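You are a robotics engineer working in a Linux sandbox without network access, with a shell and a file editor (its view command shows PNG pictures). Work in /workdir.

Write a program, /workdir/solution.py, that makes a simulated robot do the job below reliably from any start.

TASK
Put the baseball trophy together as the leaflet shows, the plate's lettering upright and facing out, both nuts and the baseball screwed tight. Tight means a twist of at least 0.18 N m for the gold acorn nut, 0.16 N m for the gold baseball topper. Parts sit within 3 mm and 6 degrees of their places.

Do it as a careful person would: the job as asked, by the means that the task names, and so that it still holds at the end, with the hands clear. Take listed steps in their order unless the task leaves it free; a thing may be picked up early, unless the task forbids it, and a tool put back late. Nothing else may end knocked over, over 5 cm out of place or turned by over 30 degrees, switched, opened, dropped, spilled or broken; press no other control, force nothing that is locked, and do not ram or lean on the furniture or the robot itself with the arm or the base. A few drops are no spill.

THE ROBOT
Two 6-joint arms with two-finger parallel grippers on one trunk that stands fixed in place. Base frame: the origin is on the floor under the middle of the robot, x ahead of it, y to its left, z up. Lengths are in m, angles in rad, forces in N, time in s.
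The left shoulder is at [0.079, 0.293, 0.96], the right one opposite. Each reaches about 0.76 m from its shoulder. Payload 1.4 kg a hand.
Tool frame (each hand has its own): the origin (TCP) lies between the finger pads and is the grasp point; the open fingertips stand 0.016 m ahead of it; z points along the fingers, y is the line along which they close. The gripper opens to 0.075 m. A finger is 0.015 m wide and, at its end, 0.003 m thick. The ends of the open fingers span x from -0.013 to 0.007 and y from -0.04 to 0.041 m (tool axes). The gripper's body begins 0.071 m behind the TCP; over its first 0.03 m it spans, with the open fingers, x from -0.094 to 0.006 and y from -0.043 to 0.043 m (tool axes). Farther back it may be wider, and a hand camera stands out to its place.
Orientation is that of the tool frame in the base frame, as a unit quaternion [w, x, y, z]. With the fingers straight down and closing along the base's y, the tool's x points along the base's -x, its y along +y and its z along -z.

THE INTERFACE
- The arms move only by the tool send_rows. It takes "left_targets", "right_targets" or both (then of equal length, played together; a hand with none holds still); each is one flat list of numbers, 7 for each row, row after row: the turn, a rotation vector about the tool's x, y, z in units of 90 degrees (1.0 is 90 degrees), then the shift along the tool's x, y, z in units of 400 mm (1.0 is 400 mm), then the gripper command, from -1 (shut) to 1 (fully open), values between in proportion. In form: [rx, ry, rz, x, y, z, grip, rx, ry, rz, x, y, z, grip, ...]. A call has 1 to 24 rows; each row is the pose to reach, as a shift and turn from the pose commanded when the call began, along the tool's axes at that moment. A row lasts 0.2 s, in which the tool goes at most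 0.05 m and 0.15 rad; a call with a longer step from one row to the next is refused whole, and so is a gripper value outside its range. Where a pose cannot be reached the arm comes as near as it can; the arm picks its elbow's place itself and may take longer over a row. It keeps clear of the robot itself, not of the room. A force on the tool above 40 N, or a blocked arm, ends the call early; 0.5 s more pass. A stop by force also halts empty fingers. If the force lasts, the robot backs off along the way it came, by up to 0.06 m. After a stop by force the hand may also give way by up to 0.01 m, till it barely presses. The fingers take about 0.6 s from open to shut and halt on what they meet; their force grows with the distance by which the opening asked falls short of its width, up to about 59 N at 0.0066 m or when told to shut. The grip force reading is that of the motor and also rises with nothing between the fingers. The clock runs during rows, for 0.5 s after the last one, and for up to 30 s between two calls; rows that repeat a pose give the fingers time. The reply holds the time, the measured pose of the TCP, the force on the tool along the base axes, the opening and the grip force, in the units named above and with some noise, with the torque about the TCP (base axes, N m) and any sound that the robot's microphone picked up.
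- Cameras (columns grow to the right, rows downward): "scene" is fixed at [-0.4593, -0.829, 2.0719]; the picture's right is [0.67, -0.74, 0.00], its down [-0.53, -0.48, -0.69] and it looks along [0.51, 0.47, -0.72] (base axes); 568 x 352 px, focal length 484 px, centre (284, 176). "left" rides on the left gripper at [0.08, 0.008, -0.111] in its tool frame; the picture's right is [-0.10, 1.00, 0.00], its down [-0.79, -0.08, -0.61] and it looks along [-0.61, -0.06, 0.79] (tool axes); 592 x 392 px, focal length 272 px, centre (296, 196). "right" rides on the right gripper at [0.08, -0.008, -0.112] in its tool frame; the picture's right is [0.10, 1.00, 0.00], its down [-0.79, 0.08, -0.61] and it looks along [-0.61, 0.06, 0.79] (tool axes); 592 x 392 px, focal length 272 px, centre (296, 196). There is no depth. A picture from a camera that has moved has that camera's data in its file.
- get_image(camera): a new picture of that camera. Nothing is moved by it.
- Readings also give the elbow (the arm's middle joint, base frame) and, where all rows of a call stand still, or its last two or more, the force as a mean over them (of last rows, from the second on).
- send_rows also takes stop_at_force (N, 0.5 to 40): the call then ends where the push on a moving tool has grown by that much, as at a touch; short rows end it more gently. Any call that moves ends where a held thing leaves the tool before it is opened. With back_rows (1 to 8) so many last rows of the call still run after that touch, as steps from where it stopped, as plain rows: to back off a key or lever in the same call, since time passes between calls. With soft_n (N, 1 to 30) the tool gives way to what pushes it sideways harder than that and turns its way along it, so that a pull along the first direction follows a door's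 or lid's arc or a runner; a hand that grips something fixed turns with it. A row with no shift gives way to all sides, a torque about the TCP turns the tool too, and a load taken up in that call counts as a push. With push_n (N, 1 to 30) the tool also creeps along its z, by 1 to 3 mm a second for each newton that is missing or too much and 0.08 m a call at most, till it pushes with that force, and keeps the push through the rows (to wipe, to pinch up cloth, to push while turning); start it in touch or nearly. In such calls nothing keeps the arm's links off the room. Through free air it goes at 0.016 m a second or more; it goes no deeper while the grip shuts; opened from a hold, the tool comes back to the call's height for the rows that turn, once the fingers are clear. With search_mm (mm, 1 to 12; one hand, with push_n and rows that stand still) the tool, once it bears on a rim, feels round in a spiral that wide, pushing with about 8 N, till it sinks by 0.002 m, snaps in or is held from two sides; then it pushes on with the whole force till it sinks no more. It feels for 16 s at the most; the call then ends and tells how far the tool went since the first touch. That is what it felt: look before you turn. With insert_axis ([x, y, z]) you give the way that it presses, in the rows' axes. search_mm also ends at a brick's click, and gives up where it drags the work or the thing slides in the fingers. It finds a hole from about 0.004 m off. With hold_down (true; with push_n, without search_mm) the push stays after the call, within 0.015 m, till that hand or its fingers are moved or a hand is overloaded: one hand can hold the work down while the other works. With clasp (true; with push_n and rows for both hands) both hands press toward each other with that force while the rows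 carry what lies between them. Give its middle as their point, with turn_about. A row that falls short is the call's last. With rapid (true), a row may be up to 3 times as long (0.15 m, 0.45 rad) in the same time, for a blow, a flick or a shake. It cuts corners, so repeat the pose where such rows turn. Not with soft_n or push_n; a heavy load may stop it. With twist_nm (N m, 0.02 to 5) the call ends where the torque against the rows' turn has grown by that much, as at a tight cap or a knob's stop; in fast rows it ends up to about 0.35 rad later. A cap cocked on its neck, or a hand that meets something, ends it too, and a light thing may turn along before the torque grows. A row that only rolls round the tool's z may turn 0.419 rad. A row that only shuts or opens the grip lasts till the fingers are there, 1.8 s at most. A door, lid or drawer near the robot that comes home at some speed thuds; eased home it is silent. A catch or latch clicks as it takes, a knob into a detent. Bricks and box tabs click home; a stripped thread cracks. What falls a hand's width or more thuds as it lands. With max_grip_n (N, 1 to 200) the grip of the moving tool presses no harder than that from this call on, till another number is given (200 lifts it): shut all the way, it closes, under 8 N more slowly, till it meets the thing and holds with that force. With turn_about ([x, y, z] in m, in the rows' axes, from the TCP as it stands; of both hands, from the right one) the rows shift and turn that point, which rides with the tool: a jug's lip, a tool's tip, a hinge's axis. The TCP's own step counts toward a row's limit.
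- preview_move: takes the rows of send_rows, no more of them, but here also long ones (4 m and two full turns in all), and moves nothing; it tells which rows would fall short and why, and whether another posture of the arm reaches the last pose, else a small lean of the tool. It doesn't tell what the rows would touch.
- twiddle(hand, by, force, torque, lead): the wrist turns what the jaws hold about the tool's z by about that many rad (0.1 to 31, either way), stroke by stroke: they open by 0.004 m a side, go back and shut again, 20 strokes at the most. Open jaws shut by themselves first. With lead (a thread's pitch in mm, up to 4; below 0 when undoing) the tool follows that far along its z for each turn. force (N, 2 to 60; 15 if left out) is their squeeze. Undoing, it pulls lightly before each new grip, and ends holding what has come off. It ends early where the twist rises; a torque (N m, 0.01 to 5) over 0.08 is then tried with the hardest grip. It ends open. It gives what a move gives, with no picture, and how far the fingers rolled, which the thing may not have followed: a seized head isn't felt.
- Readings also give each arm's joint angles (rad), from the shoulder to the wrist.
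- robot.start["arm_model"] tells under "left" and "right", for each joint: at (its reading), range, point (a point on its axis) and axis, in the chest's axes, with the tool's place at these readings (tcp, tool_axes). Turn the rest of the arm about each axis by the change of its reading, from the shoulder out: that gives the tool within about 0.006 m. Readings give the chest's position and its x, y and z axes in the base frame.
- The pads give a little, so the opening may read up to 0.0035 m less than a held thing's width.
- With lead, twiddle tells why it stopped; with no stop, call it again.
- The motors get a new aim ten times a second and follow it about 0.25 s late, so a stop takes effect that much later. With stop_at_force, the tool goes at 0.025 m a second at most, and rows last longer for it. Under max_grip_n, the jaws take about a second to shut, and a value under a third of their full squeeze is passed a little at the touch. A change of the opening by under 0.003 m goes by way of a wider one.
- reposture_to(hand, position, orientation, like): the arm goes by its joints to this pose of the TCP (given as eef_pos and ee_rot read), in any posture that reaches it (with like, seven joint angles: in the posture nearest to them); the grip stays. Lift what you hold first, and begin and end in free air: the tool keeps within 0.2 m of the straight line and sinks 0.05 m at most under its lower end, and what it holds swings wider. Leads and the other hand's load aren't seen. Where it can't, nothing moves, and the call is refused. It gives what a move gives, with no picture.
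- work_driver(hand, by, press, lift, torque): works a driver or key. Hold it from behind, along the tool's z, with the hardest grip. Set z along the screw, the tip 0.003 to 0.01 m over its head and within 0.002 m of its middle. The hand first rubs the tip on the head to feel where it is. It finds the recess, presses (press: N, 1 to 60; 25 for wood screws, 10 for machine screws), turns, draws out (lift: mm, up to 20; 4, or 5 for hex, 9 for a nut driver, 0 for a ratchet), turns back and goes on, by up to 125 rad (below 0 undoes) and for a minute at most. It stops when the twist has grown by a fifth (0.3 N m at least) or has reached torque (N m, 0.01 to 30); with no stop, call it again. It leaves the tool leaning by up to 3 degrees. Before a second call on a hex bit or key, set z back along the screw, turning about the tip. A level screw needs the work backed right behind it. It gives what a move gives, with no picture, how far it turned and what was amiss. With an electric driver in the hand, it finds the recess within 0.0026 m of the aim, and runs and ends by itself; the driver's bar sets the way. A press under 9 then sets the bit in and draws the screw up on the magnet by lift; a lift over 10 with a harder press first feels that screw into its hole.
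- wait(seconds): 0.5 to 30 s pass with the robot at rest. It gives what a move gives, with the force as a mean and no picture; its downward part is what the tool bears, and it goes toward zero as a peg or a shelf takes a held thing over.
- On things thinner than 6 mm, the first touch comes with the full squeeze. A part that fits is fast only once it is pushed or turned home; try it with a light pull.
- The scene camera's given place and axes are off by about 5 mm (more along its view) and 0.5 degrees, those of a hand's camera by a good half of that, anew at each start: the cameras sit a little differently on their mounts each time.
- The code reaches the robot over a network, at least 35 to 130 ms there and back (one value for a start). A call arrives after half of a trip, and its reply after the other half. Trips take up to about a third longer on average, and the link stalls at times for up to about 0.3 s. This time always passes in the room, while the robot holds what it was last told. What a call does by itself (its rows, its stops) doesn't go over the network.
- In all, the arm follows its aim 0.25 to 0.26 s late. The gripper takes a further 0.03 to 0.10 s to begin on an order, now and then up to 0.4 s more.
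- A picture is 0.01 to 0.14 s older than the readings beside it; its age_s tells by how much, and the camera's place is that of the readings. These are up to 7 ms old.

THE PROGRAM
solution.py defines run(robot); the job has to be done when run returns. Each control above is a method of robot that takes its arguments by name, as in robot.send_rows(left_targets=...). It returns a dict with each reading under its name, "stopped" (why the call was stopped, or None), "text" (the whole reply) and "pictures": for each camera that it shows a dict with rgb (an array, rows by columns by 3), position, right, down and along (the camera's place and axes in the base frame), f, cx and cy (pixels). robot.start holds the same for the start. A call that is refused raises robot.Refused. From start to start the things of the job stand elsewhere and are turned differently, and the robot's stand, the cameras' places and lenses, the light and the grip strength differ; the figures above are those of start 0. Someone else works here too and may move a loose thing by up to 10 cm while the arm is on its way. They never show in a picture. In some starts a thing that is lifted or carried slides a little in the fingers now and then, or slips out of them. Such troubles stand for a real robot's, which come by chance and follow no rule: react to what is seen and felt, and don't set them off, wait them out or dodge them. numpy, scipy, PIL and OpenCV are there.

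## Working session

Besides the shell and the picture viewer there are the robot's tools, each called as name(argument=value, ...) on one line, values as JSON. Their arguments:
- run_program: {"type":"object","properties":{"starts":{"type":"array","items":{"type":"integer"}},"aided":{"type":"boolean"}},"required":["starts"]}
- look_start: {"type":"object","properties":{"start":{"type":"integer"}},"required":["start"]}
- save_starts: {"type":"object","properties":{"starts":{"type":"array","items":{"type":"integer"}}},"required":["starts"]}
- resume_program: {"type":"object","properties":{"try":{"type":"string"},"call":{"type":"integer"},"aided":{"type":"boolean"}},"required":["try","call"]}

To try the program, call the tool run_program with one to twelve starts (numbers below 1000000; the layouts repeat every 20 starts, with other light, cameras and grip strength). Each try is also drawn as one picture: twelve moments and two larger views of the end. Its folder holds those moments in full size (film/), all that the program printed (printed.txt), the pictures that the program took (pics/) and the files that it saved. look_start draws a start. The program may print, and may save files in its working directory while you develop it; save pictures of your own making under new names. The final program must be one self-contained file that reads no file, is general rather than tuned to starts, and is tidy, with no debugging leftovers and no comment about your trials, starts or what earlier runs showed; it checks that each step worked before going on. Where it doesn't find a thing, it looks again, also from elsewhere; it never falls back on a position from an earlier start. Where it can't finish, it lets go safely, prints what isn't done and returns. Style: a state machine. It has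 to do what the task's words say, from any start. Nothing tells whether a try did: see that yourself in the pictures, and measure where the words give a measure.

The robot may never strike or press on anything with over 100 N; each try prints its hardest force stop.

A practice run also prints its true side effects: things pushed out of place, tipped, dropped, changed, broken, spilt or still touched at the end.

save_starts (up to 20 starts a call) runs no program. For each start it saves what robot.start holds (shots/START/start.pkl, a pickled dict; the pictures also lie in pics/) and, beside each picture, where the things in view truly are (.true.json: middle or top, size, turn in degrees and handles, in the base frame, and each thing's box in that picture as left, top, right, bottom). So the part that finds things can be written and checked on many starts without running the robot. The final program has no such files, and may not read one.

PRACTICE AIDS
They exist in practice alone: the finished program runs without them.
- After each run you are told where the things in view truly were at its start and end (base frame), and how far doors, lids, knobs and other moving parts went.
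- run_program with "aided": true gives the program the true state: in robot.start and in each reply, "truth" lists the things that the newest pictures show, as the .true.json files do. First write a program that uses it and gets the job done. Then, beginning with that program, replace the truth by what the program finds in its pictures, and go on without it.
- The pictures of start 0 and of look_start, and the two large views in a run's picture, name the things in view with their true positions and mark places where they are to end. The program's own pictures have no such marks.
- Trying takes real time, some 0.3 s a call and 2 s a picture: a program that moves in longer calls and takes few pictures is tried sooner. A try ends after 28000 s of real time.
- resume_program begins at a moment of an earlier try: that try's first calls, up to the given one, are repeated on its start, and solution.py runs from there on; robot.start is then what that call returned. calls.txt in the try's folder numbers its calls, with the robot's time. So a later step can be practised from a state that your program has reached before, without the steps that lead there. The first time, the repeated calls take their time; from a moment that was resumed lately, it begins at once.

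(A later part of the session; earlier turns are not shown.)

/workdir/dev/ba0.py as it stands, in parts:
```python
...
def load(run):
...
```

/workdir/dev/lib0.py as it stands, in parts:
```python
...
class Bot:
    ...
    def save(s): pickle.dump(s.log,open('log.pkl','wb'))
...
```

View /workdir/tmp/a.png

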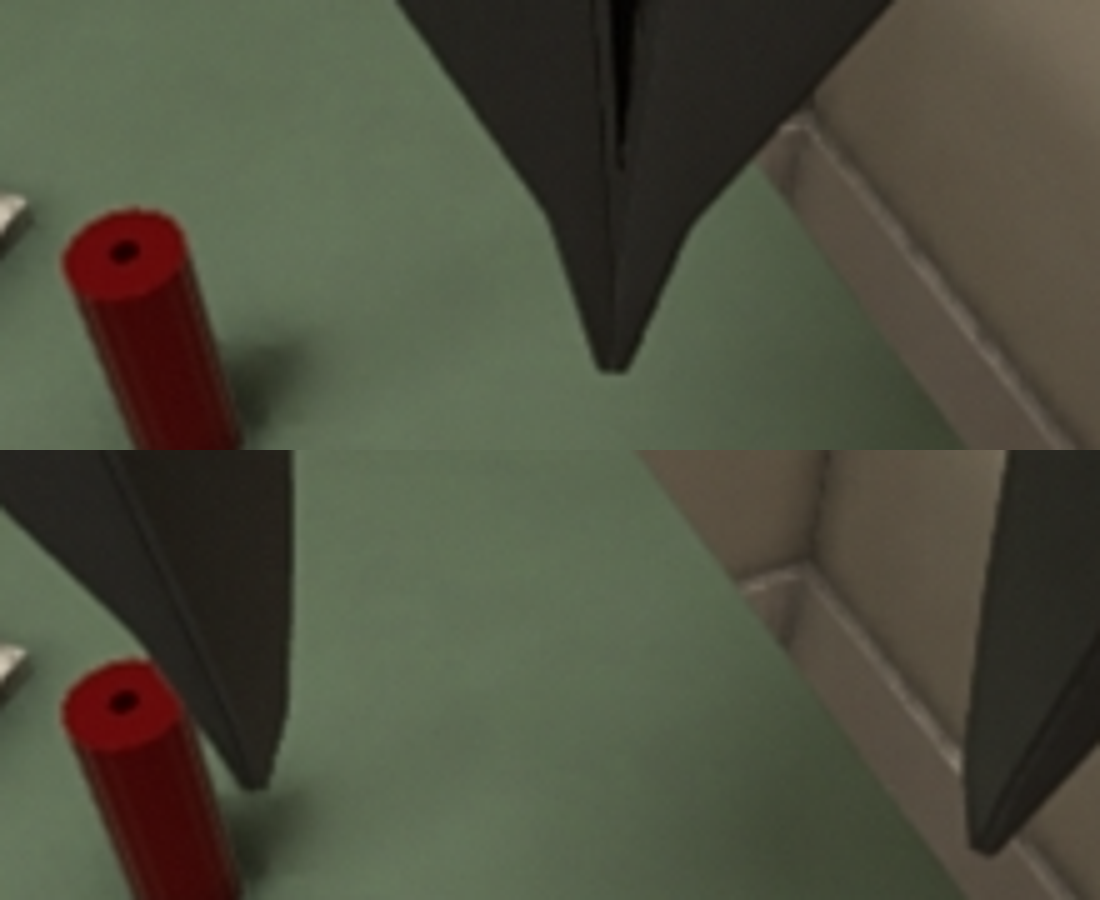

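```bash
mkdir -p /workdir/src && cd /workdir/src && cat > a_geometry.py <<'E'
"""Puts the baseball trophy together.

A Kalman filter fits the outlines of the parts to the pictures of the hand
cameras.  It tracks where the parts are, how a part sits in the fingers and how
far the arms truly are from their readings.  A state machine (class Job) draws
the base near enough to be worked on from straight above, and then mounts the
parts in the leaflet's order.  Shapes are given in mm, all else in m and rad.
"""
import itertools

import cv2
import numpy as np
from scipy.spatial import ConvexHull
from scipy.spatial.transform import Rotation

MM = 0.001
DEG = np.pi / 180
TOP = 0.72  # height given to the table top; the filter shifts the arms to suit


class Trouble(Exception):
    """A step did not work as planned."""


# ---------------------------------------------------------------- geometry

def rot(vector):
    return cv2.Rodrigues(np.asarray(vector, float))[0]


def rotvec(matrix):
    return Rotation.from_matrix(matrix[:3, :3]).as_rotvec()


def frame(place=(0, 0, 0), axes=None):
    pose = np.eye(4)
    pose[:3, 3] = place
    if axes is not None:
        pose[:3, :3] = axes
    return pose


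def spin(angle):
    return frame(axes=rot([0, 0, angle]))


def inv(pose):
    return frame(-pose[:3, 3] @ pose[:3, :3], pose[:3, :3].T)


def apply(pose, points):
    return np.asarray(points) @ pose[:3, :3].T + pose[:3, 3]


def nudged(pose, change):
    """The pose shifted and turned about its own origin, in its parent's axes."""
    return frame(pose[:3, 3] + change[:3], rot(change[3:]) @ pose[:3, :3])


def between(a, b):
    """The change that nudges pose a to pose b."""
    return np.r_[b[:3, 3] - a[:3, 3], rotvec(b[:3, :3] @ a[:3, :3].T)]


def raised(pose, height):
    return frame((0, 0, height)) @ pose


def heading(pose):
    return np.arctan2(pose[1, 0], pose[0, 0])


def lean(pose):
    return np.arccos(np.clip(pose[2, 2], -1, 1))


def wrap(angle):
    return (angle + np.pi) % (2 * np.pi) - np.pi


def norm(vector):
    return np.linalg.norm(vector, axis=-1)


def twist_of(axes, origin):
    """Maps a shift and a turn about origin, in these axes, to a world twist."""
    return np.block([[axes, np.cross(origin, axes.T).T], [np.zeros((3, 3)), axes]])


def pointing(yaw, tilt=0.0, roll=0.0):
    """A tool that points down, leans by tilt toward yaw and is rolled."""
    return frame(axes=rot([0, 0, yaw]) @ rot([0, -tilt, 0]) @ rot([0, 0, roll]) @ np.diag([-1.0, 1, -1]))


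class Chain:
    """The kinematics of one arm as its motors read them."""

    JOINTS = [0, 1, 3, 4, 5, 6]

    def __init__(self, start, side):
        model = start['arm_model'][side]
        chest = frame(start['chest position'], np.array(start['chest axes']).T)
        self.at, self.range, points, axes = (
            np.array(model[key])[self.JOINTS] for key in ('at', 'range', 'point', 'axis'))
        self.points = apply(chest, points)
        self.axes = axes / norm(axes)[:, None] @ chest[:3, :3].T
        self.home = frame(apply(chest, model['tcp']),
                          Rotation.from_matrix(chest[:3, :3] @ np.array(model['tool_axes']).T).as_matrix())
        self.shoulder = self.points[0, :2]
        wrist = self.points[5] + self.axes[5] * ((self.points[4] - self.points[5]) @ self.axes[5])
        self.wrist = apply(inv(self.home), wrist)
        self.bearing = np.arctan2(-self.axes[1, 0], self.axes[1, 1])
        flat = [self.in_plane(p - self.points[0], self.bearing) for p in (*self.points[1:4], wrist)]
        self.root, self.links = flat[0], np.diff(flat)
        self.wrist_at = self.wrist_angles(self.home, self.bearing)

    @staticmethod
    def in_plane(vector, bearing):
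        return complex(vector[0] * np.cos(bearing) + vector[1] * np.sin(bearing), vector[2])

    def wrist_angles(self, pose, bearing):
        axes = rot([0, 0, -bearing]) @ pose[:3, :3]
        x, y, z = axes[:, 2]
        return np.array([np.arctan2(-x, -z), np.arccos(np.clip(-y, -1, 1)), np.arctan2(-axes[1, 0], axes[1, 1])]) * [1, 1, -1]

    def forward(self, q, twists=None):
        pose = np.eye(4)
        for i, (axis, point) in enumerate(zip(self.axes, self.points)):
            if twists is not None:
                along = pose[:3, :3] @ axis
                twists[:, i] = np.r_[np.cross(apply(pose, point), along), along]
            turn = rot(axis * (q[i] - self.at[i]))
            pose = pose @ frame(point - turn @ point, turn)
        return pose @ self.home

    def twists(self, q):
        twists = np.zeros((6, 6))
        self.forward(q, twists)
        return twists

    def inverse(self, pose):
        """The joint angles for a pose, elbow up, or None where it is too far."""
        wrist = apply(pose, self.wrist) - self.points[0]
        bearing = np.arctan2(wrist[1], wrist[0])
        pitch, swing, roll = wrap(self.wrist_angles(pose, bearing) - self.wrist_at)
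        upper, fore, last = self.links
        span = self.in_plane(wrist, bearing) - last * np.exp(-1j * pitch) - self.root
        cosine = (abs(upper) ** 2 + abs(span) ** 2 - abs(fore) ** 2) / (2 * abs(upper) * abs(span))
        if abs(cosine) >= 1:
            return None
        elbow = span / abs(span) * abs(upper) * np.exp(1j * np.arccos(cosine))
        first, second = -np.angle(elbow / upper), -np.angle((span - elbow) / fore)
        q = self.at + [bearing - self.bearing, first, second - first, pitch - second, swing, roll]
        middle = self.range.mean(1)
        return middle + wrap(q - middle)

    def margin(self, q):
        """How far the joints are from their stops, in rad."""
        return -1.0 if q is None else min((q - self.range[:, 0]).min(), (self.range[:, 1] - q).min())
E
cd /workdir && python3 - <<'E'
import sys; sys.path[:0]=['src','dev']
from a_geometry import *
import pickle,time
np.set_printoptions(linewidth=200,suppress=True,precision=4)
st=pickle.load(open('shots/0/start.pkl','rb'))
rng=np.random.default_rng(0)
for side in ('left','right'):
    c=Chain(st,side); print(c.wrist,c.links,abs(c.links),c.root)
    for i in range(4):
        q=c.at+rng.uniform(-.6,.6,6); print(c.inverse(c.forward(q))-q)
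t=time.time(); T=c.forward(q)
for i in range(1000): c.inverse(T)
print(time.time()-t); t=time.time()
for i in range(1000): c.forward(q)
print(time.time()-t)
for q3 in (0.035,0.2,0.3,.5): 
    q=c.at.copy(); q[2]=q3; d=q3-c.at[2]; print(q3,abs(c.links[0]+c.links[1]*np.exp(-1j*d)))
# stiffness
A=[];B=[]
for run in ['005_start16','008_start2','008_start3','007_start16']:
    L=pickle.load(open('runs/%s/log.pkl'%run,'rb')); ch={h:Chain(L[0][3],h) for h in ('left','right')}
    for n,a,cm,r in L[1:]:
        if n!='send_rows': continue
        h='left' if 'left_targets' in a else 'right'; c=ch[h]
        w=r[h+'_ee_rot']; T=frame(r[h+'_eef_pos'],Rotation.from_quat(w[1:]+w[:1]).as_matrix()); q=c.inverse(T); qc=c.inverse(frame(*cm[h]))
        if q is None or qc is None: continue
        f=np.array(r[h+'_force']); m=np.array(r[h+'_moment'])+np.cross(T[:3,3],f)
        A.append(qc-q); B.append(c.twists(q).T@np.r_[f,m])
A=np.array(A);B=np.array(B); m=abs(A).max(1)<.06; A=A[m];B=B[m]
print(len(A)); 
for j in range(6): k=np.polyfit(A[:,j],B[:,j],1); print(j,k,np.std(B[:,j]-np.polyval(k,A[:,j])),np.percentile(A[:,j]*1000,[5,25,50,75,95]))
E
```

```text
[-0.044  -0.     -0.1662] [0.0795+0.2518j 0.2509-0.0255j 0.0007-0.0741j] [0.264  0.2522 0.0741] (0.020019177775213642+0.04090000000000005j)
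[-0.3287 -0.0001  0.0001  0.     -0.     -0.9906]
[-0.2559  0.     -0.0001  0.0001  0.      1.1934]
[-0.8577 -0.0001 -0.      0.0001 -0.     -0.0995]
[ 0.4807 -0.      0.      0.     -0.     -0.3532]
[-0.044  -0.     -0.1663] [0.0255+0.2628j 0.2507+0.0281j 0.0006-0.0739j] [0.264  0.2523 0.0739] (0.019960187286290704+0.04090000000000005j)
[-0.      0.     -0.      0.     -0.4453 -0.    ]
[-0.      0.     -0.      0.     -0.0608 -0.    ]
[-0.     -0.     -0.      0.     -0.1717 -0.    ]
[-0.     -0.      0.0001 -0.0001  0.6548 -0.    ]
0.17256760597229004
0.22483205795288086
0.035 0.5135646273339168
0.2 0.5161771244042034
0.3 0.516052622976241
0.5 0.5119395902159144
177
0 [-14.9023   0.0016] 0.3125306765351487 [-7.2626 -4.8929 -1.6613  4.2513  7.0529]
1 [15.0642  0.0546] 0.5513763673038493 [-18.2765 -12.5723   2.4271  10.9551  18.72  ]
2 [-60.1841   0.0162] 0.9367970974225834 [-19.9099 -11.0988   1.2496   9.6702  16.0948]
3 [25.8796  0.0754] 0.9398466747375551 [-12.4123  -7.6581  -1.5857   5.5598  11.9313]
4 [ 3.9793 -0.0204] 0.5143553577749329 [-9.8726 -4.9386 -0.4316  5.474   9.549 ]
5 [-8.9785 -0.0197] 0.7996545337791087 [-10.943   -7.0012  -1.0621   6.1639   9.903 ]
```

```bash
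cd /workdir && python3 - <<'E'
import re
s=open('src/a_geometry.py').read()
s=s.replace("""        self.wrist_at = self.wrist_angles(self.home, self.bearing)
""","""        self.wrist_at = self.wrist_angles(self.home, self.bearing)
        fingers = self.home[:3, 2]
        self.senses = np.sign([self.axes[0, 2], 1, 1, 1,
                               self.axes[1] @ np.cross(self.axes[4], fingers), self.axes[5] @ fingers])
""")
s=s.replace("""    def wrist_angles(self, pose, bearing):""","""    @staticmethod
    def wrist_angles(pose, bearing):""")
s=s.replace("np.arctan2(-axes[1, 0], axes[1, 1])]) * [1, 1, -1]","np.arctan2(axes[1, 0], axes[1, 1])])")
s=s.replace("q = self.at + [bearing - self.bearing, first, second - first, pitch - second, swing, roll]","q = self.at + self.senses * [bearing - self.bearing, first, second - first, pitch - second, swing, roll]")
open('src/a_geometry.py','w').write(s)
E
python3 - <<'E'
import sys; sys.path[:0]=['src','dev']
from a_geometry import *
import pickle,time
np.set_printoptions(linewidth=200,suppress=True,precision=4)
st=pickle.load(open('shots/0/start.pkl','rb'))
rng=np.random.default_rng(0)
for side in ('left','right'):
    c=Chain(st,side); print(c.senses,c.range.T)
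    for i in range(3):
        q=c.at+rng.uniform(-.6,.6,6); print(c.inverse(c.forward(q))-q)
A=[];B=[]
for run in ['005_start16','008_start2','008_start3','008_start6','008_start10','007_start16']:
    L=pickle.load(open('runs/%s/log.pkl'%run,'rb')); ch={h:Chain(L[0][3],h) for h in ('left','right')}
    for n,a,cm,r in L[1:]:
        if n!='send_rows': continue
        h='left' if 'left_targets' in a else 'right'; c=ch[h]
        w=r[h+'_ee_rot']; T=frame(r[h+'_eef_pos'],Rotation.from_quat(w[1:]+w[:1]).as_matrix()); q=c.inverse(T); qc=c.inverse(frame(*cm[h]))
        if q is None or qc is None: continue
        f=np.array(r[h+'_force']); m=np.array(r[h+'_moment'])+np.cross(T[:3,3],f)
        A.append(qc-q); B.append(c.twists(q).T@np.r_[f,m])
A=np.array(A);B=np.array(B); m=abs(A).max(1)<.06; A=A[m];B=B[m]
print(len(A)); 
for j in range(6): k=np.polyfit(A[:,j],B[:,j],1); print(j,k,np.std(B[:,j]-np.polyval(k,A[:,j])),np.percentile(A[:,j]*1000,[5,25,50,75,95]))
E
```

```text
[-1.  1.  1.  1.  1. -1.] [[-2.5831 -1.5359  0.0349 -1.5359  0.0349 -2.0595]
 [ 3.0194  2.0595  3.0543  1.5359  3.1067  2.0595]]
[-0.     -0.0001  0.0001  0.     -0.     -0.    ]
[-0.      0.     -0.0001  0.0001  0.     -0.    ]
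[-0.     -0.0001 -0.      0.0001 -0.     -0.    ]
[ 1.  1.  1.  1. -1.  1.] [[-2.5831 -1.5359  0.0349 -1.5359  0.0349 -2.0595]
 [ 3.0194  2.0595  3.0543  1.5359  3.1067  2.0595]]
[-0. -0. -0.  0. -0. -0.]
[-0.  0. -0.  0.  0. -0.]
[-0.  0. -0.  0. -0. -0.]
317
0 [-34.0798  -0.0099] 0.24155767273869297 [-7.3487 -4.4914 -0.3422  3.7911  6.9029]
1 [26.8206  0.1248] 0.5031187852106551 [-18.9991 -12.6608   2.1446  10.9818  19.4209]
2 [-85.9726  -0.0398] 0.875363908152086 [-22.4491 -11.5154  -0.5843   8.6427  14.4521]
3 [57.7842  0.1169] 0.9084937840794081 [-12.0573  -7.0716  -1.5291   6.2637  14.0294]
4 [-1.9604  0.0037] 0.11836587910007335 [-9.8348 -6.287  -3.079   3.8557  8.8476]
5 [-5.3971 -0.0045] 0.1294513971627408 [-10.943   -6.3419  -1.8489   6.2451   9.6437]
```

```bash
cd /workdir && python3 - <<'E'
import sys; sys.path[:0]=['src','dev']
import pickle,numpy as np,glob
from PIL import Image
best={}
for run in ['005_start16','006_start16','007_start16','008_start2','008_start3','008_start6','008_start10','008_start14']:
    L=pickle.load(open('runs/%s/log.pkl'%run,'rb'))
    for n,a,cm,r in L[1:]:
        if n!='get_image' or a['camera']=='scene': continue
        for t in r.get('truth',[]):
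            b=t.get('box') 
            if isinstance(b,dict): b=b.get(a['camera'])
            if not b: b=t.get('boxes',{}).get(a['camera'])
            if not b or min(b[:2])<3 or b[2]>588 or b[3]>388: continue
            best.setdefault(t['name'],[]).append(((b[2]-b[0])*(b[3]-b[1]),run,b,r['pictures'][a['camera']]['rgb']))
    del L
print({k:len(v) for k,v in best.items()})
M=Image.new('RGB',(1200,900))
for i,k in enumerate(['slotted block','marble top slab','marble trophy base']):
    v=sorted(best.get(k,[]),key=lambda x:-x[0]); seen=set(); j=0
    for a,run,b,im in v:
        if run in seen or j>3: continue
        seen.add(run); cx,cy=(b[0]+b[2])/2,(b[1]+b[3])/2; s=max(b[2]-b[0],b[3]-b[1])*.62
        M.paste(Image.fromarray(im).crop((int(cx-s),int(cy-s),int(cx+s),int(cy+s))).rotate(180).resize((300,300),Image.BICUBIC),(300*j,300*i)); j+=1
M.save('tmp/a.png')
E
```

```text
{}
```

```bash
cd /workdir && python3 - <<'E'
import sys; sys.path[:0]=['src','dev']
import pickle,numpy as np,glob
from PIL import Image
best={}
for run in ['005_start16','006_start16','007_start16','008_start2','008_start3','008_start6','008_start10','008_start14']:
    L=pickle.load(open('runs/%s/log.pkl'%run,'rb'))
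    for n,a,cm,r in L[1:]:
        if n!='get_image' or a['camera']=='scene': continue
        p=r['pictures'][a['camera']]; R=np.c_[p['right'],p['down'],p['along']]
        for t in r.get('truth',[]):
            Y=(np.array(t['centre'])-p['position'])@R; u=p['f']*Y[:2]/Y[2]+[296,196]
            if Y[2]<0 or not(60<u[0]<530 and 200<u[1]<340): continue
            best.setdefault(t['name'],[]).append((Y[2],run,u,max(t['size'])*272/Y[2]*.6+25,p['rgb']))
    del L
print({k:len(v) for k,v in best.items()})
M=Image.new('RGB',(1200,900))
for i,k in enumerate(['slotted block','marble top slab','marble trophy base']):
    v=sorted(best.get(k,[]),key=lambda x:x[0]); seen=set(); j=0
    for a,run,(cx,cy),s,im in v:
        if run in seen or j>3: continue
        seen.add(run)
        M.paste(Image.fromarray(im).crop((int(cx-s),int(cy-s),int(cx+s),int(cy+s))).rotate(180).resize((300,300),Image.BICUBIC),(300*j,300*i)); j+=1
M.save('tmp/a.png')
E
```

```text
{'gold acorn nut': 157, 'leaflet': 23, 'red column': 138, 'marble trophy base': 60, 'gold foot ring': 157, 'gold baseball topper': 149, 'marble top slab': 14, 'lettered plate': 59, 'slotted block': 40, 'folded grey jeans': 129}
```

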